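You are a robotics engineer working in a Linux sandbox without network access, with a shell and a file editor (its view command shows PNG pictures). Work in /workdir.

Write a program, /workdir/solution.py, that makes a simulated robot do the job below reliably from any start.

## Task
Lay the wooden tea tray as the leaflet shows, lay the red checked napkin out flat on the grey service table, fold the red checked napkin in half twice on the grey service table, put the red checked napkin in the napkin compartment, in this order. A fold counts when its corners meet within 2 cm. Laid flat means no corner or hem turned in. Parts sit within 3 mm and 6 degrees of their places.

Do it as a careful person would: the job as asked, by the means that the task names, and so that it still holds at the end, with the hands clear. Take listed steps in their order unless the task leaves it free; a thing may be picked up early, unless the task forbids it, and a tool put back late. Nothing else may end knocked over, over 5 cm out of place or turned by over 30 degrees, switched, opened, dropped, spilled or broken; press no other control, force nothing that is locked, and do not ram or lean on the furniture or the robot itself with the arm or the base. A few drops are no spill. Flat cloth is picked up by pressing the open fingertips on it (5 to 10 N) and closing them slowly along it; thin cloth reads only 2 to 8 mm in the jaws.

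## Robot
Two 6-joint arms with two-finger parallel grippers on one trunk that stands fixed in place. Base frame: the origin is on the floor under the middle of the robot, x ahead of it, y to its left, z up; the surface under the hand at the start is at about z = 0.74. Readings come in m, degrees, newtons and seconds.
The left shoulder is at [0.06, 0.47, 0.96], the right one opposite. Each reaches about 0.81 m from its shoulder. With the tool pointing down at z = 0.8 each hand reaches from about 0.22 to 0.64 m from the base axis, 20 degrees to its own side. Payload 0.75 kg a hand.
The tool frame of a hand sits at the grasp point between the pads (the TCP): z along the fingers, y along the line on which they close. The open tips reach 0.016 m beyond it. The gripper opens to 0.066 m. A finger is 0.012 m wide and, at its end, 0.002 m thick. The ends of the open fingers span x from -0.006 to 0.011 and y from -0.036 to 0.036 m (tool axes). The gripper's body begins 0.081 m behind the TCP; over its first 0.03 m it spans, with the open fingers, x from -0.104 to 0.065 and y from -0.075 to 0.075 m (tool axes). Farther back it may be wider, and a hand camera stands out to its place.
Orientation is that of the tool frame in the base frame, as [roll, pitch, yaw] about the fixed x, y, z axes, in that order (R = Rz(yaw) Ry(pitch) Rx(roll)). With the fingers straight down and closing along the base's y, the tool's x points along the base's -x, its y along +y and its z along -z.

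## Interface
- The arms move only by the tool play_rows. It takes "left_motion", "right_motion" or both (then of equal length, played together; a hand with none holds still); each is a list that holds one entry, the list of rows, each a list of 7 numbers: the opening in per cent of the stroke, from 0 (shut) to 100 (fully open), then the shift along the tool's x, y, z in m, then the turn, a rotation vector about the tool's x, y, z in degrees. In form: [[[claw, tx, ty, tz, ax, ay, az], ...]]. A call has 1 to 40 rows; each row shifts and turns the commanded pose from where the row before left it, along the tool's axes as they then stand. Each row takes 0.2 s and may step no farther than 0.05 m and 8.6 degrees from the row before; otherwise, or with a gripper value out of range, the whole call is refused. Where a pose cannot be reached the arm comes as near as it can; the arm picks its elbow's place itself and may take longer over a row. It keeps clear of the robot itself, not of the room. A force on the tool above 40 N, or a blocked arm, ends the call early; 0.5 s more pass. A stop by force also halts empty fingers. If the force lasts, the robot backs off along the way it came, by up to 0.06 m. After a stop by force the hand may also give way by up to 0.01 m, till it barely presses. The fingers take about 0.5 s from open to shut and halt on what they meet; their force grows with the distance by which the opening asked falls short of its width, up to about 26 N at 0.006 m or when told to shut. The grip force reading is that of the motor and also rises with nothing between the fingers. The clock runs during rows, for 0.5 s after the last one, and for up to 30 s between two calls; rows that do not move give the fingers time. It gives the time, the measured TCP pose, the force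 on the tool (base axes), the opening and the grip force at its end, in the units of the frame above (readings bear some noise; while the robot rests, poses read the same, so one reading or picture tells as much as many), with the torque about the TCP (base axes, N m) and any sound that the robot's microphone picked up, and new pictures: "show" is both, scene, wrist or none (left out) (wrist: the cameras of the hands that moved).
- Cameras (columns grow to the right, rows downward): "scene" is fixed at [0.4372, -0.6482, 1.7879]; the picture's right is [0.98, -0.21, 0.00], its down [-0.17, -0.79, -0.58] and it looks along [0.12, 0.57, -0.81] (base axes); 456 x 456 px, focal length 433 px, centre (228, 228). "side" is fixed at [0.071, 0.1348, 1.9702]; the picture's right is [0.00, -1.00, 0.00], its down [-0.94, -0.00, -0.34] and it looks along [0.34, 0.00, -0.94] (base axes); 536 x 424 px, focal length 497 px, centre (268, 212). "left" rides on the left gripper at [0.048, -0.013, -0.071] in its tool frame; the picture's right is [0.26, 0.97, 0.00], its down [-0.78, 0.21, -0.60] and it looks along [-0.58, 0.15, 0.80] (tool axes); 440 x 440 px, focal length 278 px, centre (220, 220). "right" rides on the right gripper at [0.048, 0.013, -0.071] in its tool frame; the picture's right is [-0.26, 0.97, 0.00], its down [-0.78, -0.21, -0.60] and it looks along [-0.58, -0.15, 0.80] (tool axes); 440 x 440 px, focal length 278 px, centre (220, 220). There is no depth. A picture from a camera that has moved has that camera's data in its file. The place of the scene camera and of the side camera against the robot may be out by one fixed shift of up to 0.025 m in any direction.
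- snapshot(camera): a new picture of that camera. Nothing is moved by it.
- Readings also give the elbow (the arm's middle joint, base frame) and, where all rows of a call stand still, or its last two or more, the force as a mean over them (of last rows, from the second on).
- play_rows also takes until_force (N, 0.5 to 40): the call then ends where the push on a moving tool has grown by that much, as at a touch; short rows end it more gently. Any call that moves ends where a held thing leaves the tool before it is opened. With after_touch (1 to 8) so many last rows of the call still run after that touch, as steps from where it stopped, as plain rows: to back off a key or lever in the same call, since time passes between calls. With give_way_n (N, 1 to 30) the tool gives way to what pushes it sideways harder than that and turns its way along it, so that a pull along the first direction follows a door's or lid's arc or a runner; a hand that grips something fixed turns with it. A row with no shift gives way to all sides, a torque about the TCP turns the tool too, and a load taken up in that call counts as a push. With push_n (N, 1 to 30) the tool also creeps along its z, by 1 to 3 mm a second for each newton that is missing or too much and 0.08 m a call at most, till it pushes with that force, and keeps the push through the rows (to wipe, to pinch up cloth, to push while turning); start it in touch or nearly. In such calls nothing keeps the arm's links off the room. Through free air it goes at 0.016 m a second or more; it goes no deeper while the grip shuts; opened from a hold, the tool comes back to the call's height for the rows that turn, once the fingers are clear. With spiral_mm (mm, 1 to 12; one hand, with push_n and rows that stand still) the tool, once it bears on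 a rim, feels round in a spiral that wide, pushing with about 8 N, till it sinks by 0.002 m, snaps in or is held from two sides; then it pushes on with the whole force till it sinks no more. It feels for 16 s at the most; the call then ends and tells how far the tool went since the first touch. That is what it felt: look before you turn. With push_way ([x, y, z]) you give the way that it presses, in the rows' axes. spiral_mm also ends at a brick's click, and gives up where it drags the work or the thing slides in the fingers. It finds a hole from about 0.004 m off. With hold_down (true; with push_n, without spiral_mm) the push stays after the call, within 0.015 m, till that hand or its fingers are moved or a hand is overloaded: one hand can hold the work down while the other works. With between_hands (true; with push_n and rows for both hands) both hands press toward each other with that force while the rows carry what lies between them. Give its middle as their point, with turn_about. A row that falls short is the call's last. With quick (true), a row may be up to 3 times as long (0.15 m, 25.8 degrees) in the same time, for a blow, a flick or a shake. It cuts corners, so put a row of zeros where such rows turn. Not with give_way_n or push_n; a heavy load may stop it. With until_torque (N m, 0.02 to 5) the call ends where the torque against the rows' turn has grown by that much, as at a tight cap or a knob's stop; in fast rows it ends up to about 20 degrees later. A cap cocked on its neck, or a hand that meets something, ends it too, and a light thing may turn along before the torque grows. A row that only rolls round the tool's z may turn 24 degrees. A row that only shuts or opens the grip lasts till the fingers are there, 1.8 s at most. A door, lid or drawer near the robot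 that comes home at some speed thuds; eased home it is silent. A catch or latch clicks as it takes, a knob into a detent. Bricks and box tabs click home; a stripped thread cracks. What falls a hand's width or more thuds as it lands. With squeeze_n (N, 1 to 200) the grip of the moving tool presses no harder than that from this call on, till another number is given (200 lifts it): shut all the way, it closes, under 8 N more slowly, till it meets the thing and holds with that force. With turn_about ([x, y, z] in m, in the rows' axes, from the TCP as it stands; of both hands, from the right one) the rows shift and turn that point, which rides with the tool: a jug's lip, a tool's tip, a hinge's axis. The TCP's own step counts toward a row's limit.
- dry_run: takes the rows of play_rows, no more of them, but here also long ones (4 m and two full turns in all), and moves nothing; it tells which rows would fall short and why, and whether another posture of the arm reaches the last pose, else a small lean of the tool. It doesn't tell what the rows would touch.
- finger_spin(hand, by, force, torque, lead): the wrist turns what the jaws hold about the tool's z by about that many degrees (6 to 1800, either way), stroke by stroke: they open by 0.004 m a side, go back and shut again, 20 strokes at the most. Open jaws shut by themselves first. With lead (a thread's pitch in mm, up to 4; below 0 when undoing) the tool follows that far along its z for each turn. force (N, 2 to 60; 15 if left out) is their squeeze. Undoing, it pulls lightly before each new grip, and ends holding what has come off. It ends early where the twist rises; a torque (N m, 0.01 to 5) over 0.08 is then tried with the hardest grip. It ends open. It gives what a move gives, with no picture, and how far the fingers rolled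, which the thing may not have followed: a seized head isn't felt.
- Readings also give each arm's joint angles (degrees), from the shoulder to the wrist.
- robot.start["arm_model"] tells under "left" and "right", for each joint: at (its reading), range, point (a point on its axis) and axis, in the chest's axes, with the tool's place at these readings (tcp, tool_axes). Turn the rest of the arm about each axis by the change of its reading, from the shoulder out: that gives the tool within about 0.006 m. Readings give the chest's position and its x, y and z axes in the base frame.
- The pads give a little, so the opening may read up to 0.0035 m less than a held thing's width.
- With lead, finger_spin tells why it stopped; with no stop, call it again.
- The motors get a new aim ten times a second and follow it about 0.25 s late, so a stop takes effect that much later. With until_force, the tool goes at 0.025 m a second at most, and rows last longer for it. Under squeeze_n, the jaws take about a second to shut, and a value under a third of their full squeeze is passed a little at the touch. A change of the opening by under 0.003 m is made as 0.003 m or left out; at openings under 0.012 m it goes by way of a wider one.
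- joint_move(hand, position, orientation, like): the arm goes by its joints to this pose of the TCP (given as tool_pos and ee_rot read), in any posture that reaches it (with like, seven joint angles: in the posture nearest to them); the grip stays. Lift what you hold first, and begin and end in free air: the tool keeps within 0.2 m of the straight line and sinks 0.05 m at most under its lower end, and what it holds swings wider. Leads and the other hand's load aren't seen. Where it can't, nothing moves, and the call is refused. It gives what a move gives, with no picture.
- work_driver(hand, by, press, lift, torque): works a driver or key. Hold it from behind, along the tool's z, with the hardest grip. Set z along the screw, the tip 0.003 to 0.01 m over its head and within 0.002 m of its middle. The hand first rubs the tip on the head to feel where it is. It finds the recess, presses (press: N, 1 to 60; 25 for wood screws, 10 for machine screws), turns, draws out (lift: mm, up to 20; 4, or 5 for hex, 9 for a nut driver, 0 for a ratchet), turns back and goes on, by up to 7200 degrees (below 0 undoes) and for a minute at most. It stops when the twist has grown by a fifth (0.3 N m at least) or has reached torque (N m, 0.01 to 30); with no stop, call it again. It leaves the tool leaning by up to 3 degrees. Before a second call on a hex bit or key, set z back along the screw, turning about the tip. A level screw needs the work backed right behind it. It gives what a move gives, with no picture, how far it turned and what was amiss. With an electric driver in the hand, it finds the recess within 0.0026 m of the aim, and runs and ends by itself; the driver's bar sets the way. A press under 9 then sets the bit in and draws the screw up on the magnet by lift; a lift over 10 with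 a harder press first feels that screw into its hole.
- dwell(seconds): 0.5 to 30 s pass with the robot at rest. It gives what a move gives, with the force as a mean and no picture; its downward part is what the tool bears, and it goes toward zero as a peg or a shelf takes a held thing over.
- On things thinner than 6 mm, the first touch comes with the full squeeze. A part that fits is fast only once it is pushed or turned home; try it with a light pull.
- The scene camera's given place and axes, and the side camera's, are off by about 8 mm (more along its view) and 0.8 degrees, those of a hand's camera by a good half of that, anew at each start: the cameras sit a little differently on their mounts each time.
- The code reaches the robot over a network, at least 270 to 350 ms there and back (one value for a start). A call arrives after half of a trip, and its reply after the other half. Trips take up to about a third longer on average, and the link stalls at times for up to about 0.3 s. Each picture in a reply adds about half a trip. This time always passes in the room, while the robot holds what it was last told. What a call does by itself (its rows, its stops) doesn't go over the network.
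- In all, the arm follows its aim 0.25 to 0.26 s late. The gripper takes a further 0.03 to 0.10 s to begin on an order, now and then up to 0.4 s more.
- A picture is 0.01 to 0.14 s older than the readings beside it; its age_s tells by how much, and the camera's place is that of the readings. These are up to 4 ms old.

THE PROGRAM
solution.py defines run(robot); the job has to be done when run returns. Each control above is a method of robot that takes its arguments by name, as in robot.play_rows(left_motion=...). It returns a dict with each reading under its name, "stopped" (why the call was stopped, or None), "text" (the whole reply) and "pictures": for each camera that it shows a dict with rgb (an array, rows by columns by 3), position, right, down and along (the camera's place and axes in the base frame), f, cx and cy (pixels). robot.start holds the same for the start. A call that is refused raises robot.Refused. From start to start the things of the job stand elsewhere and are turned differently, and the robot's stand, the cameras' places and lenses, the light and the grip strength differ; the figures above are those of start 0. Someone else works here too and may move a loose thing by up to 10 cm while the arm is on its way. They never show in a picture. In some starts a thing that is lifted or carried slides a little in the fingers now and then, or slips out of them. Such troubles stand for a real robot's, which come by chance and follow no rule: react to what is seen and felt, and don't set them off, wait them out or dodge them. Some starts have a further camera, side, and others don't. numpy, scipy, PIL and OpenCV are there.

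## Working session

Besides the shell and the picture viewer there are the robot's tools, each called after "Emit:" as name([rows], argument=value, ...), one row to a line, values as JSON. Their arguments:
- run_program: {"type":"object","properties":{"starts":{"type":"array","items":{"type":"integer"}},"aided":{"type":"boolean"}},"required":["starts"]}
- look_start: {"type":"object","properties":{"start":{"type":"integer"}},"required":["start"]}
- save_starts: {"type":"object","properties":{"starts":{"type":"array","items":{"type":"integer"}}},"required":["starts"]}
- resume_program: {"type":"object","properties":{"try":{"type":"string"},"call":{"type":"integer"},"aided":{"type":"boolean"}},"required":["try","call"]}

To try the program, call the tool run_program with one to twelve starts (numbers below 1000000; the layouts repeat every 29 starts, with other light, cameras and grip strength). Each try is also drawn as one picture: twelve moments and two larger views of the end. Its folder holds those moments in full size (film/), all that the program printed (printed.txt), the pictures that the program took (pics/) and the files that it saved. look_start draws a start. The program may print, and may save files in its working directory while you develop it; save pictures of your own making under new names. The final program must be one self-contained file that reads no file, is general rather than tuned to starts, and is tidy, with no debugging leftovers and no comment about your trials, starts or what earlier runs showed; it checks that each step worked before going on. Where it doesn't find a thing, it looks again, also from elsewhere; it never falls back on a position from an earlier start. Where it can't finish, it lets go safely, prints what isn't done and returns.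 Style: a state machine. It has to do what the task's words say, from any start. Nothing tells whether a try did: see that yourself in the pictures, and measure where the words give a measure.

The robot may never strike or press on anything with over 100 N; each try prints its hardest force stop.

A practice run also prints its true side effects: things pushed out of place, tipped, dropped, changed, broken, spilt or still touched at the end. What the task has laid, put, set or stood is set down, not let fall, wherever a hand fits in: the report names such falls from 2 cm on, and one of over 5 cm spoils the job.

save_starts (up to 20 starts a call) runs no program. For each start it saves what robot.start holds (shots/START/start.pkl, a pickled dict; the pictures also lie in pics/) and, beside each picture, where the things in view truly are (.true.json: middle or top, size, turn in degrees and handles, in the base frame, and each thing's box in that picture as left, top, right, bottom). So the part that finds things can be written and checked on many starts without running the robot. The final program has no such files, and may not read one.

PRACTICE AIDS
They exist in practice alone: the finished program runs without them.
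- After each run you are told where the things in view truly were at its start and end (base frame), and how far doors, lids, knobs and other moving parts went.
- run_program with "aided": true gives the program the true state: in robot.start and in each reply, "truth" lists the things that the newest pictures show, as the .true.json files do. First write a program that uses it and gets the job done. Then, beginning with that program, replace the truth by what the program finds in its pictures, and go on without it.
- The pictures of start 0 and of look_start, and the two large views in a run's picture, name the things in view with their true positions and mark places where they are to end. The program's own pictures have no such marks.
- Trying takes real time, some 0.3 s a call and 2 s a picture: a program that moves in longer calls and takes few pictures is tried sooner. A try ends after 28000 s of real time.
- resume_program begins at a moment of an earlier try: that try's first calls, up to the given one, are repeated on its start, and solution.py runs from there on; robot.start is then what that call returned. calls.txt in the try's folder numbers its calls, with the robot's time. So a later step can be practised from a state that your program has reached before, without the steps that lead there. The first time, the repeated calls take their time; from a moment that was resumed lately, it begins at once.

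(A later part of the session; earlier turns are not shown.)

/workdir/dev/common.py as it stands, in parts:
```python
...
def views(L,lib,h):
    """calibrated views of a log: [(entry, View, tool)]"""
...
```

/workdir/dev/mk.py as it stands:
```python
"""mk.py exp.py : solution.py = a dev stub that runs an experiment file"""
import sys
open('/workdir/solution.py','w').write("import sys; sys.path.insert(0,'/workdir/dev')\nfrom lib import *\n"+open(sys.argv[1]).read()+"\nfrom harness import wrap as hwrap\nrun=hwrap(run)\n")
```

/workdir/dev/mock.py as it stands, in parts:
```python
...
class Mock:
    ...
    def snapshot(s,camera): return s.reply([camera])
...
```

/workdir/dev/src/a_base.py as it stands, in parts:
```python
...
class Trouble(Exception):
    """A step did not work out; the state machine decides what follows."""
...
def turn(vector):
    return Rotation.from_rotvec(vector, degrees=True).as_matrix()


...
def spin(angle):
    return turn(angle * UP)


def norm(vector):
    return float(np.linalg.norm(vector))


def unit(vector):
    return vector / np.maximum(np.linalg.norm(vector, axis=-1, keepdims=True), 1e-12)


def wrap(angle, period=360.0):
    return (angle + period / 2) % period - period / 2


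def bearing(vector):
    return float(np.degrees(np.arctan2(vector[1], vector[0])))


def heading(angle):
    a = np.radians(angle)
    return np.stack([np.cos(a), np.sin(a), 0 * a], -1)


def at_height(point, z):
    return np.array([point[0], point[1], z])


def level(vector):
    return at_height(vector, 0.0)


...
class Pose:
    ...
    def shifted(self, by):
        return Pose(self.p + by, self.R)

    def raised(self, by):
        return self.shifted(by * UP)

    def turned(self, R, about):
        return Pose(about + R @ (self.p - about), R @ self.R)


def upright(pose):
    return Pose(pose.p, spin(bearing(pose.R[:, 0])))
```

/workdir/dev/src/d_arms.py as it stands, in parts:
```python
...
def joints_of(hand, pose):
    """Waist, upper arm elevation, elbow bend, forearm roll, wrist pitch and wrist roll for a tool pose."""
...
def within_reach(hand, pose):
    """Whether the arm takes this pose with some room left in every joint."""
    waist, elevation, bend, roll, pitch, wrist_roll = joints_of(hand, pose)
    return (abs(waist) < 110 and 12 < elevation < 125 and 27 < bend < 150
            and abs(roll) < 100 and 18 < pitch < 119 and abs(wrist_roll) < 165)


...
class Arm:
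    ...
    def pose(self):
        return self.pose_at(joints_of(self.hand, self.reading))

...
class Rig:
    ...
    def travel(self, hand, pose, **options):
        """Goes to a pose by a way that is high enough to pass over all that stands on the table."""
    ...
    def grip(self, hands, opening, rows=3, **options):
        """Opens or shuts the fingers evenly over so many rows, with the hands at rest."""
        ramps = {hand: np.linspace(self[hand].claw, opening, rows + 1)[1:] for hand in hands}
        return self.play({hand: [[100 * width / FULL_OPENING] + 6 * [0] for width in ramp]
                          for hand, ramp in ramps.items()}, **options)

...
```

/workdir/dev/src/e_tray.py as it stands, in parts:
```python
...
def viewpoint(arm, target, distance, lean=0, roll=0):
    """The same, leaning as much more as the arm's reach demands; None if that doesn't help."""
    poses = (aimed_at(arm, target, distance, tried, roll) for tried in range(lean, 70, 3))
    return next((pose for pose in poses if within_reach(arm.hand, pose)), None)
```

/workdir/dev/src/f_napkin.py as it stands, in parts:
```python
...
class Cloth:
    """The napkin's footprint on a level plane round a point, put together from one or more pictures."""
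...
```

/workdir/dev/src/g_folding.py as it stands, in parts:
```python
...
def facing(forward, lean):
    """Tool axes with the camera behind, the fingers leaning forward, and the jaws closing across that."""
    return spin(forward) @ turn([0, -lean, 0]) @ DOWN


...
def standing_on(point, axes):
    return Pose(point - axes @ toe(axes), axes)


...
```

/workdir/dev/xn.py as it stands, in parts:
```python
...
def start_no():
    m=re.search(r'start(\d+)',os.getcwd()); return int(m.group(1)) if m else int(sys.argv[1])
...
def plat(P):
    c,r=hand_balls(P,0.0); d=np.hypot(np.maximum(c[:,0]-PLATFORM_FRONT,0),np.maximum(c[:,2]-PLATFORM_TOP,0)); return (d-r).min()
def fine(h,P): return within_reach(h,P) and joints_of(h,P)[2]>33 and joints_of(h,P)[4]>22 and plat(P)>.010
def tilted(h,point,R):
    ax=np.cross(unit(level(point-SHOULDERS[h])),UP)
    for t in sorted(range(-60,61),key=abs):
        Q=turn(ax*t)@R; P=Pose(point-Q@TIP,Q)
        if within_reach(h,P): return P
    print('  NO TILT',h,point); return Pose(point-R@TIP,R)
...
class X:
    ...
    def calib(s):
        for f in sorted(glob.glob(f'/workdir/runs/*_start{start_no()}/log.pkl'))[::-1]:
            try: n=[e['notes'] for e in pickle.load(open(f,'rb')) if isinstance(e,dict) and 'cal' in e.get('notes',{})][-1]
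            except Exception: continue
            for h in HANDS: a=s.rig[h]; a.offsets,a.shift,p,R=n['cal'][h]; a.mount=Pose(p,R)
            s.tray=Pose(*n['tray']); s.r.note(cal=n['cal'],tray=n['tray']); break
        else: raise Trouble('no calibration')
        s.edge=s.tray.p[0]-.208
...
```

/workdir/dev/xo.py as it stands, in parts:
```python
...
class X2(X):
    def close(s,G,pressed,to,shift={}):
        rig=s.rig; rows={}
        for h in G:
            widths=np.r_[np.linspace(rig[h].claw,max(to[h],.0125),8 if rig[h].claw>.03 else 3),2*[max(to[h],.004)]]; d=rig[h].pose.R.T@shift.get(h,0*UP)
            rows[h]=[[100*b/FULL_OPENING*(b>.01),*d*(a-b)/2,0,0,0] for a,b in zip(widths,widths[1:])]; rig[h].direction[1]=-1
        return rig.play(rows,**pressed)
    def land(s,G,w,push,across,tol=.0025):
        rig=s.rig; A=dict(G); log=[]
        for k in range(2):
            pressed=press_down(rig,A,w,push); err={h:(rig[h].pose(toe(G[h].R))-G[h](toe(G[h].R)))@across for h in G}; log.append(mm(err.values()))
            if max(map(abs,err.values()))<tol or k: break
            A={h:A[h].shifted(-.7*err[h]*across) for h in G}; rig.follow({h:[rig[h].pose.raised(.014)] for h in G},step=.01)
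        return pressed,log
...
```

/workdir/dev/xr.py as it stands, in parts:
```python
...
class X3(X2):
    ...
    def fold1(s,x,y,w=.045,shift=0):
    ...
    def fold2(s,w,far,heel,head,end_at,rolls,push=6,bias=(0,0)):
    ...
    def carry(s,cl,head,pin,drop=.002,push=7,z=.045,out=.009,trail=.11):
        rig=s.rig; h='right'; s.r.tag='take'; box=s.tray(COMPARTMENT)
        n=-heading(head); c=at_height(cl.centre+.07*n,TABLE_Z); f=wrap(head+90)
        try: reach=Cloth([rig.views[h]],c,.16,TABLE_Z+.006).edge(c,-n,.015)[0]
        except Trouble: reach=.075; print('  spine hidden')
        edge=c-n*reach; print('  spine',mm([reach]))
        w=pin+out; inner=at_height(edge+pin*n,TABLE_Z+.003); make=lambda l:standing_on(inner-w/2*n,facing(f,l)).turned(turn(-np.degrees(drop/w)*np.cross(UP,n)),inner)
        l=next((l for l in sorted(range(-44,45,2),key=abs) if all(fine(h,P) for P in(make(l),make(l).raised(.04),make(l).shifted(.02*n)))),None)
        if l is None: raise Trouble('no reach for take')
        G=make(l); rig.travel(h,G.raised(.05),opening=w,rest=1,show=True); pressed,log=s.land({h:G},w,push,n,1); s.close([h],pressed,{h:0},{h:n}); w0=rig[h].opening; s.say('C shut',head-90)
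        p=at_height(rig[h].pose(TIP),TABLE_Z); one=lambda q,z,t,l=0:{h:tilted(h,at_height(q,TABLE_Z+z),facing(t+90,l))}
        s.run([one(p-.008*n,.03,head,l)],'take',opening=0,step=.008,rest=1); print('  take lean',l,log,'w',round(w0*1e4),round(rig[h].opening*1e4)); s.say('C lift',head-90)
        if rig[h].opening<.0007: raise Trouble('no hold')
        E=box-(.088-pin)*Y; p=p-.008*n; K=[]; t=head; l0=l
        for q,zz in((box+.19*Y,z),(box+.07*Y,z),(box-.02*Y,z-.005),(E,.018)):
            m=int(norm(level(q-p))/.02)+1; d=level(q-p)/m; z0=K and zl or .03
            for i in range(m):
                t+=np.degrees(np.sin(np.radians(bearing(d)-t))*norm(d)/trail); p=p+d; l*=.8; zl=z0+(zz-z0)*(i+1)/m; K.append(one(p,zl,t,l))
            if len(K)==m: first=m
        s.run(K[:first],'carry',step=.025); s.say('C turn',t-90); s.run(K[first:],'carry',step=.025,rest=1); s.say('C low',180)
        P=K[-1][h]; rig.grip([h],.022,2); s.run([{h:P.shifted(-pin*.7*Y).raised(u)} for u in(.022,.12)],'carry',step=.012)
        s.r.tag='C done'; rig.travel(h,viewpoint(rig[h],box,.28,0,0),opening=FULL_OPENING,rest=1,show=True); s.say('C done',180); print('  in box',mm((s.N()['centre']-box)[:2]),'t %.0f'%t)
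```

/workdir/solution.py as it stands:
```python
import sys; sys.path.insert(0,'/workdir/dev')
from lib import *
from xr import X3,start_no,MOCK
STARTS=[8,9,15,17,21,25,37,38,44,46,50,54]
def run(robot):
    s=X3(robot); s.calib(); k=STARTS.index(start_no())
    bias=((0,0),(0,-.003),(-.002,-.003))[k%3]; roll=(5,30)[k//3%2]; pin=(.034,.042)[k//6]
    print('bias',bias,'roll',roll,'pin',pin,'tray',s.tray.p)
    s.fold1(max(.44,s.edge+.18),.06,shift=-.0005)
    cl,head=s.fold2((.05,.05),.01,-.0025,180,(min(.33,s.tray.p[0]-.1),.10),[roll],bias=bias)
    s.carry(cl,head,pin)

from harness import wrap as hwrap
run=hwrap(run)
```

View /workdir/view/a.png

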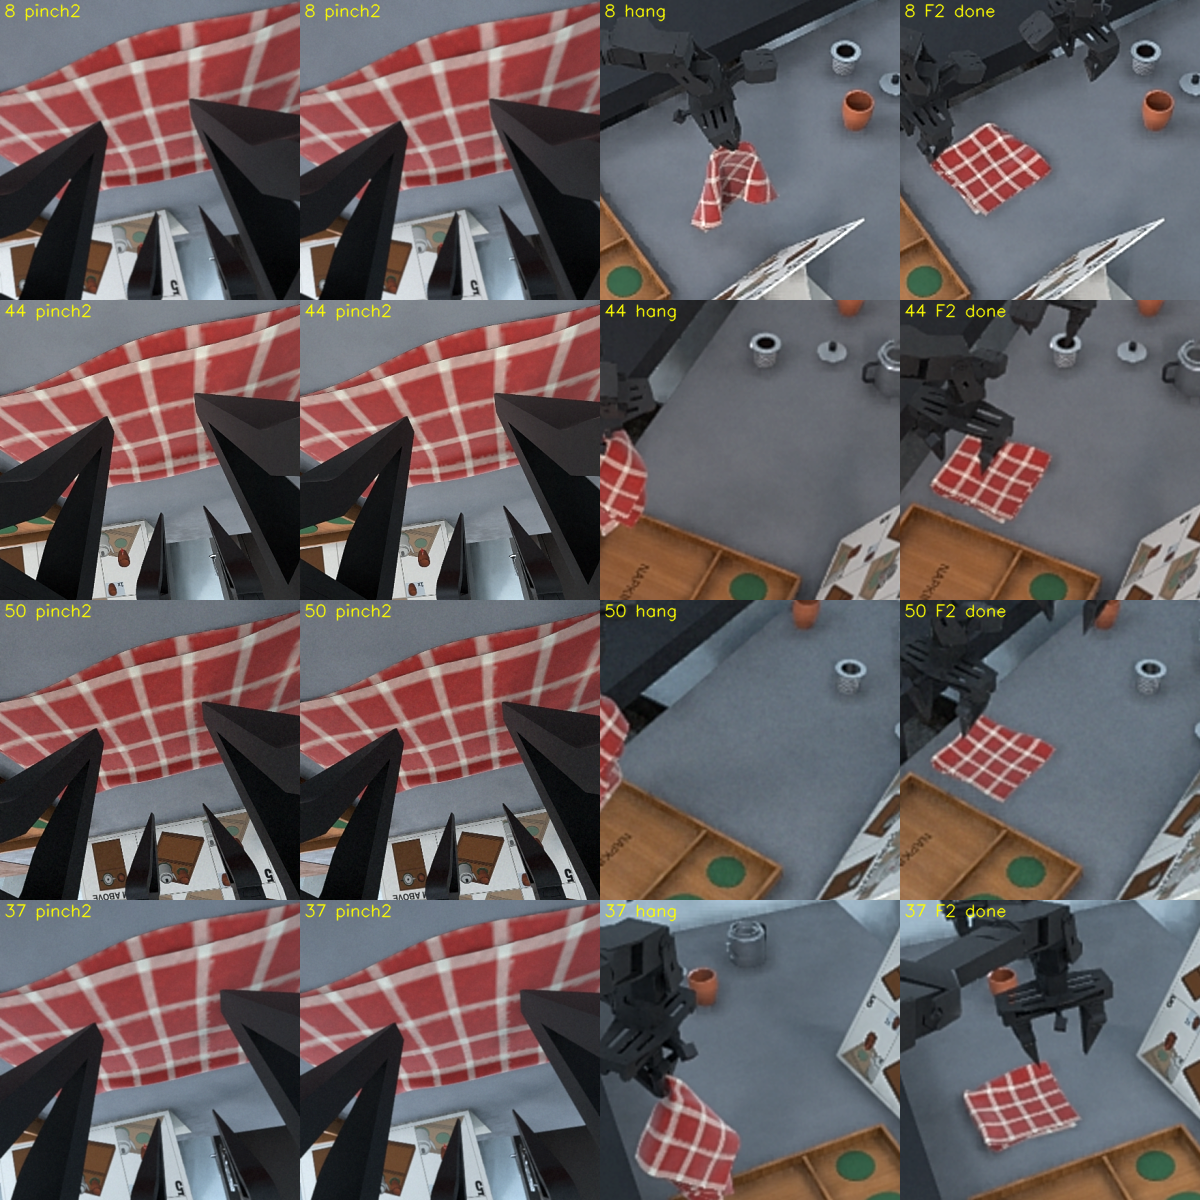

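```bash
cd /workdir/dev; cat > xs.py <<'E'
"""napkin experiments: near-hand roll, carry by the open edge"""
from xr import *
def bez(a,ta,b,tb,n=40):
    d=norm(level(b-a))/3; t=np.linspace(0,1,n)[:,None]; P=[a,a+d*heading(ta),b-d*heading(tb),b]
    return (1-t)**3*P[0]+3*t*(1-t)**2*P[1]+3*t*t*(1-t)*P[2]+t**3*P[3],unit((1-t)**2*(P[1]-P[0])+2*t*(1-t)*(P[2]-P[1])+t*t*(P[3]-P[2]))
class X4(X3):
    def say(s,tag,u=None,cam='scene'):
        s.r.tag=tag
        if cam: s.r.snapshot(camera=cam)
        C=s.C()
        if norm(C[0]-C[1])>.2 and tag.startswith('F1'): return X3.say(s,tag,u,None)
        P=C@spin(90-(u if u is not None else 90)).T; d=np.linalg.norm(C[:,None]-C,axis=2)
        print('%-9s 0-3 %-7s 1-2 %-7s 2-3 %-7s max %d'%(tag,mm((P[0]-P[3])[:2]),mm((P[1]-P[2])[:2]),mm((P[2]-P[3])[:2]),round(d.max()*1000)),'Z',mm(C[:,2]-.74),'top',round(s.N()['top_z']*1000-740),'w',*[round(s.rig[h].opening*1e4) for h in HANDS if s.rig[h].opening<.02])
    def rolled(s,span,h,z,want):
        P=span.upright(h,z); ax=heading(span.bearing)
        for r in sorted(range(-60,61),key=lambda r:abs(r-want)):
            Q=P.turned(turn(r*ax),span.end(h,z))
            if within_reach(h,Q) and plat(Q)>.008 and abs(joints_of(h,Q)[5])<150 and joints_of(h,Q)[4]>24: return Q
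        print('  NOREACH',h,span.centre,z); return X3.rolled(s,span,h,z,want)
    def lay(s,end,way,prof,roll=(0,0),tag='lay'):
        sg=np.sign(np.cross(heading(end.bearing),-UP)@-way)
        K=[{h:s.rolled(replace(end,centre=end.centre-d*way),h,z,sg*r*min(1,i/3)) for h,r in zip(HANDS,roll)} for i,(d,z) in enumerate(prof)]
        s.run([{h:K[0][h].raised(.012) for h in HANDS},K[0]],tag,step=.025,rest=1)
        if tag.endswith('!'): s.say('hang',end.bearing); print('  rolls',*[[round(np.degrees(np.arcsin(k[h].R[2,1]))) for k in K] for h in HANDS])
        s.run(K[1:],tag,step=.02,rest=1); return K[-1]
    def carry2(s,end,head,c,pin,drop=.002,push=7,z=.045,out=.009,trail=.10):
        rig=s.rig; h='right'; s.r.tag='take'; box=s.tray(COMPARTMENT)
        C=s.C(); v=-heading(head); n=heading(head-90); f=wrap(head+180)
        p0=at_height(C.mean(0)-c*v,TABLE_Z) if not MOCK else end.centre+(.16-c)*v-.08*n+TABLE_Z*UP
        w=pin+out
        def make(edge,l):
            inner=at_height(edge+pin*n,TABLE_Z+.003); return standing_on(inner-w/2*n,facing(f,l)).turned(turn(-np.degrees(drop/w)*np.cross(UP,n)),inner)
        l=next((l for l in range(6,45,2) if all(fine(h,P) for P in(make(p0,l),make(p0,l).raised(.055),make(p0,l).shifted(.02*n)))),None)
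        if l is None: raise Trouble('no reach for take')
        rig.travel(h,make(p0,l).raised(.055),opening=FULL_OPENING,rest=1,show=True)
        try: reach=Cloth([rig.views[h]],p0,.12,TABLE_Z+.003).edge(p0,-n,.012)[0]
        except Trouble: reach=.005; print('  edge hidden')
        edge=p0-reach*n; G=make(edge,l); rig.go(h,G.raised(.03),opening=w)
        pressed,log=s.land({h:G},w,push,n,1); s.r.snapshot(camera=h); s.close([h],pressed,{h:0},{h:n}); w0=rig[h].opening; s.say('C shut',head-90,h)
        p=at_height(rig[h].pose(TIP),TABLE_Z); one=lambda q,z,t,l=0:{h:tilted(h,at_height(q,TABLE_Z+z),facing(t,l))}
        s.run([one(p-.008*n,.03,f,l)],'take',opening=0,step=.008,rest=1); print('  take lean',l,'reach',mm([reach]),log,'w',round(w0*1e4),round(rig[h].opening*1e4)); s.say('C lift',head-90)
        if rig[h].opening<.0007: raise Trouble('no hold')
        phi=np.degrees(np.arctan2(.08-c,.08-pin/2)); t0=head+90+phi; t1=270+phi*.65; p=p-.008*n
        E=at_height(box+spin(t1-phi-270)@np.array([.08-c-.005,-(.09-pin)-.008,0]),TABLE_Z)
        B,T=bez(p-trail*heading(t0),t0,E-trail*heading(t1),t1,16); Q=B+trail*T; K=[]
        for i,(q,t) in enumerate(zip(Q,T)):
            left=norm(level(E-q)); zz=min(.03+.008*i,z,.018+left*.35); K.append(one(q,zz,f+wrap(bearing(t)-t0),l*(.5+.5*.8**i)))
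        k=int(np.argmax(Q[:,1]<box[1]+.15))
        s.run(K[1:k+1],'carry',step=.025); s.say('C turn',head-90+wrap(bearing(T[k])-t0)); s.run(K[k+1:],'carry',step=.025,rest=1); u=t1-phi-180; s.say('C low',u)
        P=K[-1][h]; rig.grip([h],.022,2); s.run([{h:P.shifted(-pin*.7*heading(u)).raised(a)} for a in(.022,.12)],'carry',step=.012)
        s.r.tag='C done'; rig.travel(h,viewpoint(rig[h],box,.28,0,0),opening=FULL_OPENING,rest=1,show=True); s.say('C done',u); print('  in box',mm((s.N()['centre']-box)[:2]))
E
cat > e3.py <<'E'
from xs import X4,start_no,MOCK
STARTS=[8,9,15,17,21,25,37,38,44,46,50,54]
def run(robot):
    s=X4(robot); s.calib(); k=STARTS.index(start_no())
    heel=(-.0045,-.006)[k%2]; roll=((5,5),(5,35))[k//2%2]; c=(.08,.055,.04)[k//4]
    print('heel',heel,'roll',roll,'c',c,'tray',s.tray.p)
    s.fold1(max(.44,s.edge+.18),.06,shift=-.0005)
    end,head=s.fold2((.05,.05),.01,heel,180,(.325,.05),[roll],bias=(0,-.001))
    s.carry2(end,head,c,.03)
E
python3 mk.py e3.py; for s in 8 17 37 54; do python3 mock.py $s | tail -1; grep -v -e '^F' -e '^C' -e '^hang' /tmp/mock/out.txt; done
```

```text
calls 56 time 103.20000000000002
heel -0.0045 roll (5, 5) c 0.08 tray [ 0.387 -0.305  0.74 ]
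  F1 geo 4 4 land 2,3 -1,-3 seen 0,0 w 20 20
  F2 strip 16 leans (4, 16) geo 4 4 land 1,-2 seen 0,0 along -2,-2 shut 1,-2 w 20 20
  rolls [-5, -2, -3, -5, -5, -5] [-18, -5, -3, -5, -5, -5]
  take lean 6 reach -1 ['-4'] w 20 20
  in box 115,386
calls 62 time 110.20000000000002
heel -0.006 roll (5, 35) c 0.08 tray [ 0.439 -0.253  0.74 ]
  F1 geo 4 4 land 3,2 0,0 seen 0,0 w 20 20
  F2 strip 16 leans (4, 16) geo 4 4 land 4,-2 1,-1 seen 0,0 along -5,-1 shut 1,-1 w 20 20
  rolls [-5, -2, -3, -5, -5, -5] [-19, -12, -23, -35, -35, -35]
  take lean 6 reach 14 ['-5'] w 20 20
  in box 42,357
calls 63 time 113.60000000000002
heel -0.0045 roll (5, 35) c 0.055 tray [ 0.388 -0.305  0.74 ]
  F1 geo 4 4 land 2,3 2,-2 seen 0,0 w 20 20
  F2 strip 16 leans (4, 16) geo 4 4 land 5,-2 2,-1 seen 0,0 along -6,-1 shut 2,-1 w 20 20
  rolls [-5, -2, -3, -5, -5, -5] [-19, -12, -23, -35, -35, -35]
  take lean 8 reach 4 ['-4'] w 20 20
  in box 114,385
calls 55 time 102.39999999999999
heel -0.006 roll (5, 35) c 0.04 tray [ 0.437 -0.259  0.74 ]
  F1 geo 4 4 land 4,2 -1,-2 seen 0,0 w 20 20
  F2 strip 16 leans (4, 16) geo 4 4 land 1,-2 seen 0,0 along -2,-2 shut 1,-2 w 20 20
  rolls [-5, -2, -3, -5, -5, -5] [-18, -12, -23, -35, -35, -35]
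  take lean 12 reach -17 ['-5'] w 20 20
  in box 100,347
```

Emit:
run_program(starts=[8,9,15,17,21,25,37,38,44,46,50,54], aided=true)

```text
start 8: the program ran to its end; ended at 117 s after 53 calls; force stops 0; side effects: none; picture: runs/027_start8/film.png
truly, at the start (base frame, m): small steel teapot middle [0.56, 0.443, 0.78], turned 32.0 degrees; tea infuser middle [0.292, 0.388, 0.764], turned -69.0 degrees; teapot lid middle [0.387, 0.442, 0.755], turned -68.0 degrees; clay cup middle [0.42, 0.318, 0.771], turned -158.0 degrees; red checked napkin middle [0.433, 0.08, 0.741], its own corners [[0.254, 0.235, 0.741], [0.279, -0.087, 0.741], [0.601, -0.069, 0.744], [0.576, 0.253, 0.741]], 100% lying open; grey service table top [0.52, 0.04, 0.74], turned -90.0 degrees; napkin compartment top [0.319, -0.305, 0.746], turned -90.0 degrees; wooden tea tray middle [0.388, -0.305, 0.753], turned -90.0 degrees
truly, at the end (base frame, m): small steel teapot middle [0.56, 0.443, 0.78], turned 32.0 degrees; tea infuser middle [0.292, 0.388, 0.764], turned -69.0 degrees; teapot lid middle [0.387, 0.442, 0.755], turned -68.0 degrees; clay cup middle [0.42, 0.318, 0.771], turned -158.0 degrees; red checked napkin middle [0.296, -0.318, 0.756], its own corners [[0.358, -0.337, 0.747], [0.378, -0.39, 0.747], [0.377, -0.385, 0.747], [0.368, -0.357, 0.746]], 23% lying open; grey service table top [0.52, 0.04, 0.74], turned -90.0 degrees; napkin compartment top [0.319, -0.305, 0.746], turned -90.0 degrees; wooden tea tray middle [0.388, -0.305, 0.753], turned -90.0 degrees
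  in box -22,-12 | real 359

start 9: the program ran to its end; ended at 117 s after 53 calls; force stops 0; side effects: none; picture: runs/027_start9/film.png
truly, at the start (base frame, m): small steel teapot middle [0.533, 0.534, 0.78], turned -125.0 degrees; tea infuser middle [0.425, 0.307, 0.764], turned 35.0 degrees; teapot lid middle [0.285, 0.337, 0.755], turned 0.0 degrees; clay cup middle [0.36, 0.516, 0.771], turned 153.0 degrees; red checked napkin middle [0.439, 0.065, 0.74], its own corners [[0.236, 0.186, 0.741], [0.317, -0.126, 0.741], [0.631, -0.052, 0.741], [0.55, 0.261, 0.741]], 100% lying open; grey service table top [0.57, 0.09, 0.74], turned -90.0 degrees; napkin compartment top [0.369, -0.255, 0.746], turned -90.0 degrees; wooden tea tray middle [0.438, -0.255, 0.753], turned -90.0 degrees
truly, at the end (base frame, m): small steel teapot middle [0.533, 0.534, 0.78], turned -125.0 degrees; tea infuser middle [0.425, 0.307, 0.764], turned 35.0 degrees; teapot lid middle [0.285, 0.337, 0.755], turned 0.0 degrees; clay cup middle [0.36, 0.516, 0.771], turned 153.0 degrees; red checked napkin middle [0.35, -0.25, 0.759], its own corners [[0.385, -0.157, 0.754], [0.442, -0.313, 0.747], [0.429, -0.277, 0.747], [0.388, -0.245, 0.746]], 21% lying open; grey service table top [0.57, 0.09, 0.74], turned -90.0 degrees; napkin compartment top [0.369, -0.255, 0.746], turned -90.0 degrees; wooden tea tray middle [0.438, -0.255, 0.753], turned -90.0 degrees
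  in box -18,4 | real 352

start 15: the program ran to its end; ended at 127 s after 62 calls; force stops 0; side effects: none; picture: runs/027_start15/film.png
truly, at the start (base frame, m): small steel teapot middle [0.591, 0.38, 0.78], turned -140.0 degrees; tea infuser middle [0.345, 0.328, 0.764], turned -103.0 degrees; teapot lid middle [0.457, 0.404, 0.755], turned -177.0 degrees; clay cup middle [0.439, 0.546, 0.771], turned 44.0 degrees; red checked napkin middle [0.467, 0.069, 0.74], its own corners [[0.267, 0.196, 0.741], [0.339, -0.119, 0.741], [0.655, -0.053, 0.746], [0.583, 0.262, 0.741]], 100% lying open; grey service table top [0.57, 0.09, 0.74], turned -90.0 degrees; napkin compartment top [0.369, -0.255, 0.746], turned -90.0 degrees; wooden tea tray middle [0.438, -0.255, 0.753], turned -90.0 degrees
truly, at the end (base frame, m): small steel teapot middle [0.591, 0.38, 0.78], turned -140.0 degrees; tea infuser middle [0.345, 0.328, 0.764], turned -103.0 degrees; teapot lid middle [0.457, 0.404, 0.755], turned -177.0 degrees; clay cup middle [0.439, 0.546, 0.771], turned 44.0 degrees; red checked napkin middle [0.357, -0.244, 0.759], its own corners [[0.289, -0.121, 0.768], [0.434, -0.347, 0.747], [0.422, -0.345, 0.747], [0.416, -0.29, 0.746]], 28% lying open; grey service table top [0.57, 0.09, 0.74], turned -90.0 degrees; napkin compartment top [0.369, -0.255, 0.746], turned -90.0 degrees; wooden tea tray middle [0.438, -0.255, 0.753], turned -90.0 degrees; tea tray leaflet middle [0.745, -0.227, 0.873], turned -87.0 degrees
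  in box -11,13 | real 359

start 17: the program ran to its end; ended at 117 s after 55 calls; force stops 0; side effects: none; picture: runs/027_start17/film.png
truly, at the start (base frame, m): small steel teapot middle [0.604, 0.325, 0.78], turned -82.0 degrees; tea infuser middle [0.387, 0.353, 0.764], turned -89.0 degrees; teapot lid middle [0.368, 0.518, 0.755], turned 15.0 degrees; clay cup middle [0.497, 0.596, 0.771], turned 27.0 degrees; red checked napkin middle [0.412, 0.103, 0.74], its own corners [[0.209, 0.225, 0.74], [0.289, -0.088, 0.741], [0.604, -0.014, 0.741], [0.523, 0.299, 0.741]], 100% lying open; grey service table top [0.57, 0.09, 0.74], turned -90.0 degrees; napkin compartment top [0.369, -0.255, 0.746], turned -90.0 degrees; wooden tea tray middle [0.438, -0.255, 0.753], turned -90.0 degrees
truly, at the end (base frame, m): small steel teapot middle [0.604, 0.325, 0.78], turned -82.0 degrees; tea infuser middle [0.387, 0.353, 0.764], turned -89.0 degrees; teapot lid middle [0.368, 0.518, 0.755], turned 15.0 degrees; clay cup middle [0.497, 0.596, 0.771], turned 27.0 degrees; red checked napkin middle [0.35, -0.227, 0.755], its own corners [[0.451, -0.178, 0.747], [0.439, -0.314, 0.747], [0.415, -0.265, 0.747], [0.45, -0.167, 0.747]], 31% lying open; grey service table top [0.57, 0.09, 0.74], turned -90.0 degrees; napkin compartment top [0.369, -0.255, 0.746], turned -90.0 degrees; wooden tea tray middle [0.438, -0.255, 0.753], turned -90.0 degrees
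  in box -20,27 | real 378

start 21: the program ran to its end; ended at 63 s after 28 calls; force stops 0; side effects: bt napkin is still touched; picture: runs/027_start21/film.png
truly, at the start (base frame, m): small steel teapot middle [0.552, 0.508, 0.78], turned -7.0 degrees; tea infuser middle [0.471, 0.34, 0.764], turned 47.0 degrees; teapot lid middle [0.632, 0.29, 0.755], turned 68.0 degrees; clay cup middle [0.289, 0.48, 0.771], turned 123.0 degrees; red checked napkin middle [0.453, 0.127, 0.74], its own corners [[0.279, 0.287, 0.741], [0.294, -0.035, 0.741], [0.617, -0.027, 0.741], [0.602, 0.296, 0.741]], 100% lying open; grey service table top [0.57, 0.09, 0.74], turned -90.0 degrees; napkin compartment top [0.369, -0.255, 0.746], turned -90.0 degrees; wooden tea tray middle [0.438, -0.255, 0.753], turned -90.0 degrees
truly, at the end (base frame, m): small steel teapot middle [0.552, 0.508, 0.78], turned -7.0 degrees; tea infuser middle [0.471, 0.34, 0.764], turned 47.0 degrees; teapot lid middle [0.632, 0.29, 0.755], turned 68.0 degrees; clay cup middle [0.289, 0.48, 0.771], turned 123.0 degrees; red checked napkin middle [0.387, 0.064, 0.747], its own corners [[0.307, 0.218, 0.741], [0.325, -0.084, 0.741], [0.321, -0.081, 0.741], [0.307, 0.204, 0.741]], 45% lying open; grey service table top [0.57, 0.09, 0.74], turned -90.0 degrees; napkin compartment top [0.369, -0.255, 0.746], turned -90.0 degrees; wooden tea tray middle [0.438, -0.255, 0.753], turned -90.0 degrees; tea tray leaflet middle [0.768, 0.002, 0.873], turned -86.0 degrees
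Traceback (most recent call last):
  File "/workdir/dev/harness.py", line 27, in run
    try: fn(r)
         ~~^^^
  File "solution.py", line 10, in run
    end,head=s.fold2((.05,.05),.01,heel,180,(.325,.05),[roll],bias=(0,-.001))
             ~~~~~~~^^^^^^^^^^^^^^^^^^^^^^^^^^^^^^^^^^^^^^^^^^^^^^^^^^^^^^^^^
  File "/workdir/dev/xr.py", line 53, in fold2
    if min(rig[h].opening for h in HANDS)<.0007: raise Trouble('no pinch')
                                                 ^^^^^^^^^^^^^^^^^^^^^^^^^
lib.Trouble: no pinch
lib.Trouble: no pinch | real 169

start 25: the program ran to its end; ended at 134 s after 62 calls; force stops 0; side effects: none; picture: runs/027_start25/film.png
truly, at the start (base frame, m): small steel teapot middle [0.621, 0.435, 0.78], turned 65.0 degrees; tea infuser middle [0.486, 0.322, 0.764], turned 172.0 degrees; teapot lid middle [0.316, 0.312, 0.755], turned 99.0 degrees; clay cup middle [0.493, 0.578, 0.771], turned -99.0 degrees; red checked napkin middle [0.468, 0.088, 0.74], its own corners [[0.337, 0.285, 0.741], [0.276, -0.033, 0.741], [0.592, -0.1, 0.741], [0.653, 0.217, 0.741]], 100% lying open; grey service table top [0.57, 0.09, 0.74], turned -90.0 degrees; napkin compartment top [0.369, -0.255, 0.746], turned -90.0 degrees; wooden tea tray middle [0.438, -0.255, 0.753], turned -90.0 degrees
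truly, at the end (base frame, m): small steel teapot middle [0.621, 0.435, 0.78], turned 65.0 degrees; tea infuser middle [0.486, 0.322, 0.764], turned 172.0 degrees; teapot lid middle [0.316, 0.312, 0.755], turned 99.0 degrees; clay cup middle [0.493, 0.578, 0.771], turned -99.0 degrees; red checked napkin middle [0.366, -0.205, 0.762], its own corners [[0.395, -0.11, 0.741], [0.427, -0.3, 0.771], [0.409, -0.279, 0.747], [0.439, -0.123, 0.763]], 25% lying open; grey service table top [0.57, 0.09, 0.74], turned -90.0 degrees; napkin compartment top [0.369, -0.255, 0.746], turned -90.0 degrees; wooden tea tray middle [0.438, -0.255, 0.753], turned -90.0 degrees
  in box -2,54 | real 374

start 37: the program ran to its end; ended at 127 s after 61 calls; force stops 0; side effects: none; picture: runs/027_start37/film.png
truly, at the start (base frame, m): small steel teapot middle [0.56, 0.443, 0.78], turned 32.0 degrees; tea infuser middle [0.292, 0.388, 0.764], turned -69.0 degrees; teapot lid middle [0.387, 0.442, 0.755], turned -68.0 degrees; clay cup middle [0.42, 0.318, 0.771], turned -158.0 degrees; red checked napkin middle [0.433, 0.08, 0.741], its own corners [[0.254, 0.235, 0.741], [0.279, -0.087, 0.741], [0.601, -0.069, 0.744], [0.576, 0.253, 0.741]], 100% lying open; grey service table top [0.52, 0.04, 0.74], turned -90.0 degrees; napkin compartment top [0.319, -0.305, 0.746], turned -90.0 degrees; wooden tea tray middle [0.388, -0.305, 0.753], turned -90.0 degrees
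truly, at the end (base frame, m): small steel teapot middle [0.56, 0.443, 0.78], turned 32.0 degrees; tea infuser middle [0.292, 0.388, 0.764], turned -69.0 degrees; teapot lid middle [0.387, 0.442, 0.755], turned -68.0 degrees; clay cup middle [0.42, 0.318, 0.771], turned -158.0 degrees; red checked napkin middle [0.298, -0.301, 0.758], its own corners [[0.274, -0.187, 0.771], [0.37, -0.411, 0.752], [0.365, -0.4, 0.75], [0.319, -0.342, 0.747]], 25% lying open; grey service table top [0.52, 0.04, 0.74], turned -90.0 degrees; napkin compartment top [0.319, -0.305, 0.746], turned -90.0 degrees; wooden tea tray middle [0.388, -0.305, 0.753], turned -90.0 degrees
  in box -21,4 | real 385

start 38: the program ran to its end; ended at 77 s after 30 calls; force stops 0; side effects: bt napkin is still touched; picture: runs/027_start38/film.png
truly, at the start (base frame, m): small steel teapot middle [0.533, 0.534, 0.78], turned -125.0 degrees; tea infuser middle [0.425, 0.307, 0.764], turned 35.0 degrees; teapot lid middle [0.285, 0.337, 0.755], turned 0.0 degrees; clay cup middle [0.36, 0.516, 0.771], turned 153.0 degrees; red checked napkin middle [0.439, 0.065, 0.74], its own corners [[0.236, 0.186, 0.741], [0.317, -0.126, 0.741], [0.631, -0.052, 0.741], [0.55, 0.261, 0.741]], 100% lying open; grey service table top [0.57, 0.09, 0.74], turned -90.0 degrees; napkin compartment top [0.369, -0.255, 0.746], turned -90.0 degrees; wooden tea tray middle [0.438, -0.255, 0.753], turned -90.0 degrees
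truly, at the end (base frame, m): small steel teapot middle [0.533, 0.534, 0.78], turned -125.0 degrees; tea infuser middle [0.425, 0.307, 0.764], turned 35.0 degrees; teapot lid middle [0.285, 0.337, 0.755], turned 0.0 degrees; clay cup middle [0.36, 0.516, 0.771], turned 153.0 degrees; red checked napkin middle [0.383, 0.055, 0.746], its own corners [[0.294, 0.209, 0.741], [0.329, -0.098, 0.741], [0.335, -0.107, 0.741], [0.293, 0.192, 0.741]], 48% lying open; grey service table top [0.57, 0.09, 0.74], turned -90.0 degrees; napkin compartment top [0.369, -0.255, 0.746], turned -90.0 degrees; wooden tea tray middle [0.438, -0.255, 0.753], turned -90.0 degrees; tea tray leaflet middle [0.774, -0.092, 0.873], turned -92.0 degrees
Traceback (most recent call last):
  File "/workdir/dev/harness.py", line 27, in run
    try: fn(r)
         ~~^^^
  File "solution.py", line 10, in run
    end,head=s.fold2((.05,.05),.01,heel,180,(.325,.05),[roll],bias=(0,-.001))
             ~~~~~~~^^^^^^^^^^^^^^^^^^^^^^^^^^^^^^^^^^^^^^^^^^^^^^^^^^^^^^^^^
  File "/workdir/dev/xr.py", line 53, in fold2
    if min(rig[h].opening for h in HANDS)<.0007: raise Trouble('no pinch')
                                                 ^^^^^^^^^^^^^^^^^^^^^^^^^
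lib.Trouble: no pinch
lib.Trouble: no pinch | real 193

start 44: the program ran to its end; ended at 121 s after 54 calls; force stops 0; side effects: none; picture: runs/027_start44/film.png
truly, at the start (base frame, m): small steel teapot middle [0.591, 0.38, 0.78], turned -140.0 degrees; tea infuser middle [0.345, 0.328, 0.764], turned -103.0 degrees; teapot lid middle [0.457, 0.404, 0.755], turned -177.0 degrees; clay cup middle [0.439, 0.546, 0.771], turned 44.0 degrees; red checked napkin middle [0.467, 0.069, 0.74], its own corners [[0.267, 0.196, 0.741], [0.339, -0.119, 0.741], [0.655, -0.053, 0.746], [0.583, 0.262, 0.741]], 100% lying open; grey service table top [0.57, 0.09, 0.74], turned -90.0 degrees; napkin compartment top [0.369, -0.255, 0.746], turned -90.0 degrees; wooden tea tray middle [0.438, -0.255, 0.753], turned -90.0 degrees
truly, at the end (base frame, m): small steel teapot middle [0.591, 0.38, 0.78], turned -140.0 degrees; tea infuser middle [0.345, 0.328, 0.764], turned -103.0 degrees; teapot lid middle [0.457, 0.404, 0.755], turned -177.0 degrees; clay cup middle [0.439, 0.546, 0.771], turned 44.0 degrees; red checked napkin middle [0.36, -0.247, 0.757], its own corners [[0.35, -0.125, 0.78], [0.423, -0.355, 0.752], [0.424, -0.355, 0.748], [0.423, -0.348, 0.747]], 27% lying open; grey service table top [0.57, 0.09, 0.74], turned -90.0 degrees; napkin compartment top [0.369, -0.255, 0.746], turned -90.0 degrees; wooden tea tray middle [0.438, -0.255, 0.753], turned -90.0 degrees; tea tray leaflet middle [0.745, -0.227, 0.873], turned -87.0 degrees
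  in box -9,10 | real 403

start 46: the program ran to its end; ended at 143 s after 60 calls; force stops 0; side effects: none; picture: runs/027_start46/film.png
truly, at the start (base frame, m): small steel teapot middle [0.604, 0.325, 0.78], turned -82.0 degrees; tea infuser middle [0.387, 0.353, 0.764], turned -89.0 degrees; teapot lid middle [0.368, 0.518, 0.755], turned 15.0 degrees; clay cup middle [0.497, 0.596, 0.771], turned 27.0 degrees; red checked napkin middle [0.412, 0.103, 0.74], its own corners [[0.209, 0.225, 0.74], [0.289, -0.088, 0.741], [0.604, -0.014, 0.741], [0.523, 0.299, 0.741]], 100% lying open; grey service table top [0.57, 0.09, 0.74], turned -90.0 degrees; napkin compartment top [0.369, -0.255, 0.746], turned -90.0 degrees; wooden tea tray middle [0.438, -0.255, 0.753], turned -90.0 degrees
truly, at the end (base frame, m): small steel teapot middle [0.604, 0.325, 0.78], turned -82.0 degrees; tea infuser middle [0.387, 0.353, 0.764], turned -89.0 degrees; teapot lid middle [0.368, 0.518, 0.755], turned 15.0 degrees; clay cup middle [0.497, 0.596, 0.771], turned 27.0 degrees; red checked napkin middle [0.361, -0.173, 0.757], its own corners [[0.447, -0.099, 0.741], [0.424, -0.346, 0.747], [0.451, -0.1, 0.742], [0.432, -0.092, 0.741]], 36% lying open; grey service table top [0.57, 0.09, 0.74], turned -90.0 degrees; napkin compartment top [0.369, -0.255, 0.746], turned -90.0 degrees; wooden tea tray middle [0.438, -0.255, 0.753], turned -90.0 degrees
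  in box -10,80 | real 414

start 50: the program ran to its end; ended at 76 s after 34 calls; force stops 0; side effects: bt napkin is still touched; picture: runs/027_start50/film.png
truly, at the start (base frame, m): small steel teapot middle [0.552, 0.508, 0.78], turned -7.0 degrees; tea infuser middle [0.471, 0.34, 0.764], turned 47.0 degrees; teapot lid middle [0.632, 0.29, 0.755], turned 68.0 degrees; clay cup middle [0.289, 0.48, 0.771], turned 123.0 degrees; red checked napkin middle [0.453, 0.127, 0.74], its own corners [[0.279, 0.287, 0.741], [0.294, -0.035, 0.741], [0.617, -0.027, 0.741], [0.602, 0.296, 0.741]], 100% lying open; grey service table top [0.57, 0.09, 0.74], turned -90.0 degrees; napkin compartment top [0.369, -0.255, 0.746], turned -90.0 degrees; wooden tea tray middle [0.438, -0.255, 0.753], turned -90.0 degrees; tea tray leaflet middle [0.768, 0.002, 0.873], turned -86.0 degrees
truly, at the end (base frame, m): small steel teapot middle [0.552, 0.508, 0.78], turned -7.0 degrees; tea infuser middle [0.471, 0.34, 0.764], turned 47.0 degrees; teapot lid middle [0.632, 0.29, 0.755], turned 68.0 degrees; clay cup middle [0.289, 0.48, 0.771], turned 123.0 degrees; red checked napkin middle [0.39, 0.07, 0.746], its own corners [[0.34, 0.242, 0.741], [0.31, -0.079, 0.741], [0.308, -0.076, 0.741], [0.344, 0.235, 0.741]], 46% lying open; grey service table top [0.57, 0.09, 0.74], turned -90.0 degrees; napkin compartment top [0.369, -0.255, 0.746], turned -90.0 degrees; wooden tea tray middle [0.438, -0.255, 0.753], turned -90.0 degrees; tea tray leaflet middle [0.768, 0.002, 0.873], turned -86.0 degrees
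Traceback (most recent call last):
  File "/workdir/dev/harness.py", line 27, in run
    try: fn(r)
         ~~^^^
  File "solution.py", line 10, in run
    end,head=s.fold2((.05,.05),.01,heel,180,(.325,.05),[roll],bias=(0,-.001))
             ~~~~~~~^^^^^^^^^^^^^^^^^^^^^^^^^^^^^^^^^^^^^^^^^^^^^^^^^^^^^^^^^
  File "/workdir/dev/xr.py", line 53, in fold2
    if min(rig[h].opening for h in HANDS)<.0007: raise Trouble('no pinch')
                                                 ^^^^^^^^^^^^^^^^^^^^^^^^^
lib.Trouble: no pinch
lib.Trouble: no pinch | real 193

start 54: the program ran to its end; ended at 121 s after 55 calls; force stops 0; side effects: none; picture: runs/027_start54/film.png
truly, at the start (base frame, m): small steel teapot middle [0.621, 0.435, 0.78], turned 65.0 degrees; tea infuser middle [0.486, 0.322, 0.764], turned 172.0 degrees; teapot lid middle [0.316, 0.312, 0.755], turned 99.0 degrees; clay cup middle [0.493, 0.578, 0.771], turned -99.0 degrees; red checked napkin middle [0.468, 0.088, 0.74], its own corners [[0.337, 0.285, 0.741], [0.276, -0.033, 0.741], [0.592, -0.1, 0.741], [0.653, 0.217, 0.741]], 100% lying open; grey service table top [0.57, 0.09, 0.74], turned -90.0 degrees; napkin compartment top [0.369, -0.255, 0.746], turned -90.0 degrees; wooden tea tray middle [0.438, -0.255, 0.753], turned -90.0 degrees
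truly, at the end (base frame, m): small steel teapot middle [0.621, 0.435, 0.78], turned 65.0 degrees; tea infuser middle [0.486, 0.322, 0.764], turned 172.0 degrees; teapot lid middle [0.316, 0.312, 0.755], turned 99.0 degrees; clay cup middle [0.493, 0.578, 0.771], turned -99.0 degrees; red checked napkin middle [0.361, -0.21, 0.764], its own corners [[0.378, -0.159, 0.747], [0.412, -0.355, 0.747], [0.414, -0.339, 0.747], [0.381, -0.169, 0.747]], 26% lying open; grey service table top [0.57, 0.09, 0.74], turned -90.0 degrees; napkin compartment top [0.369, -0.255, 0.746], turned -90.0 degrees; wooden tea tray middle [0.438, -0.255, 0.753], turned -90.0 degrees
  in box -7,49 | real 366
```

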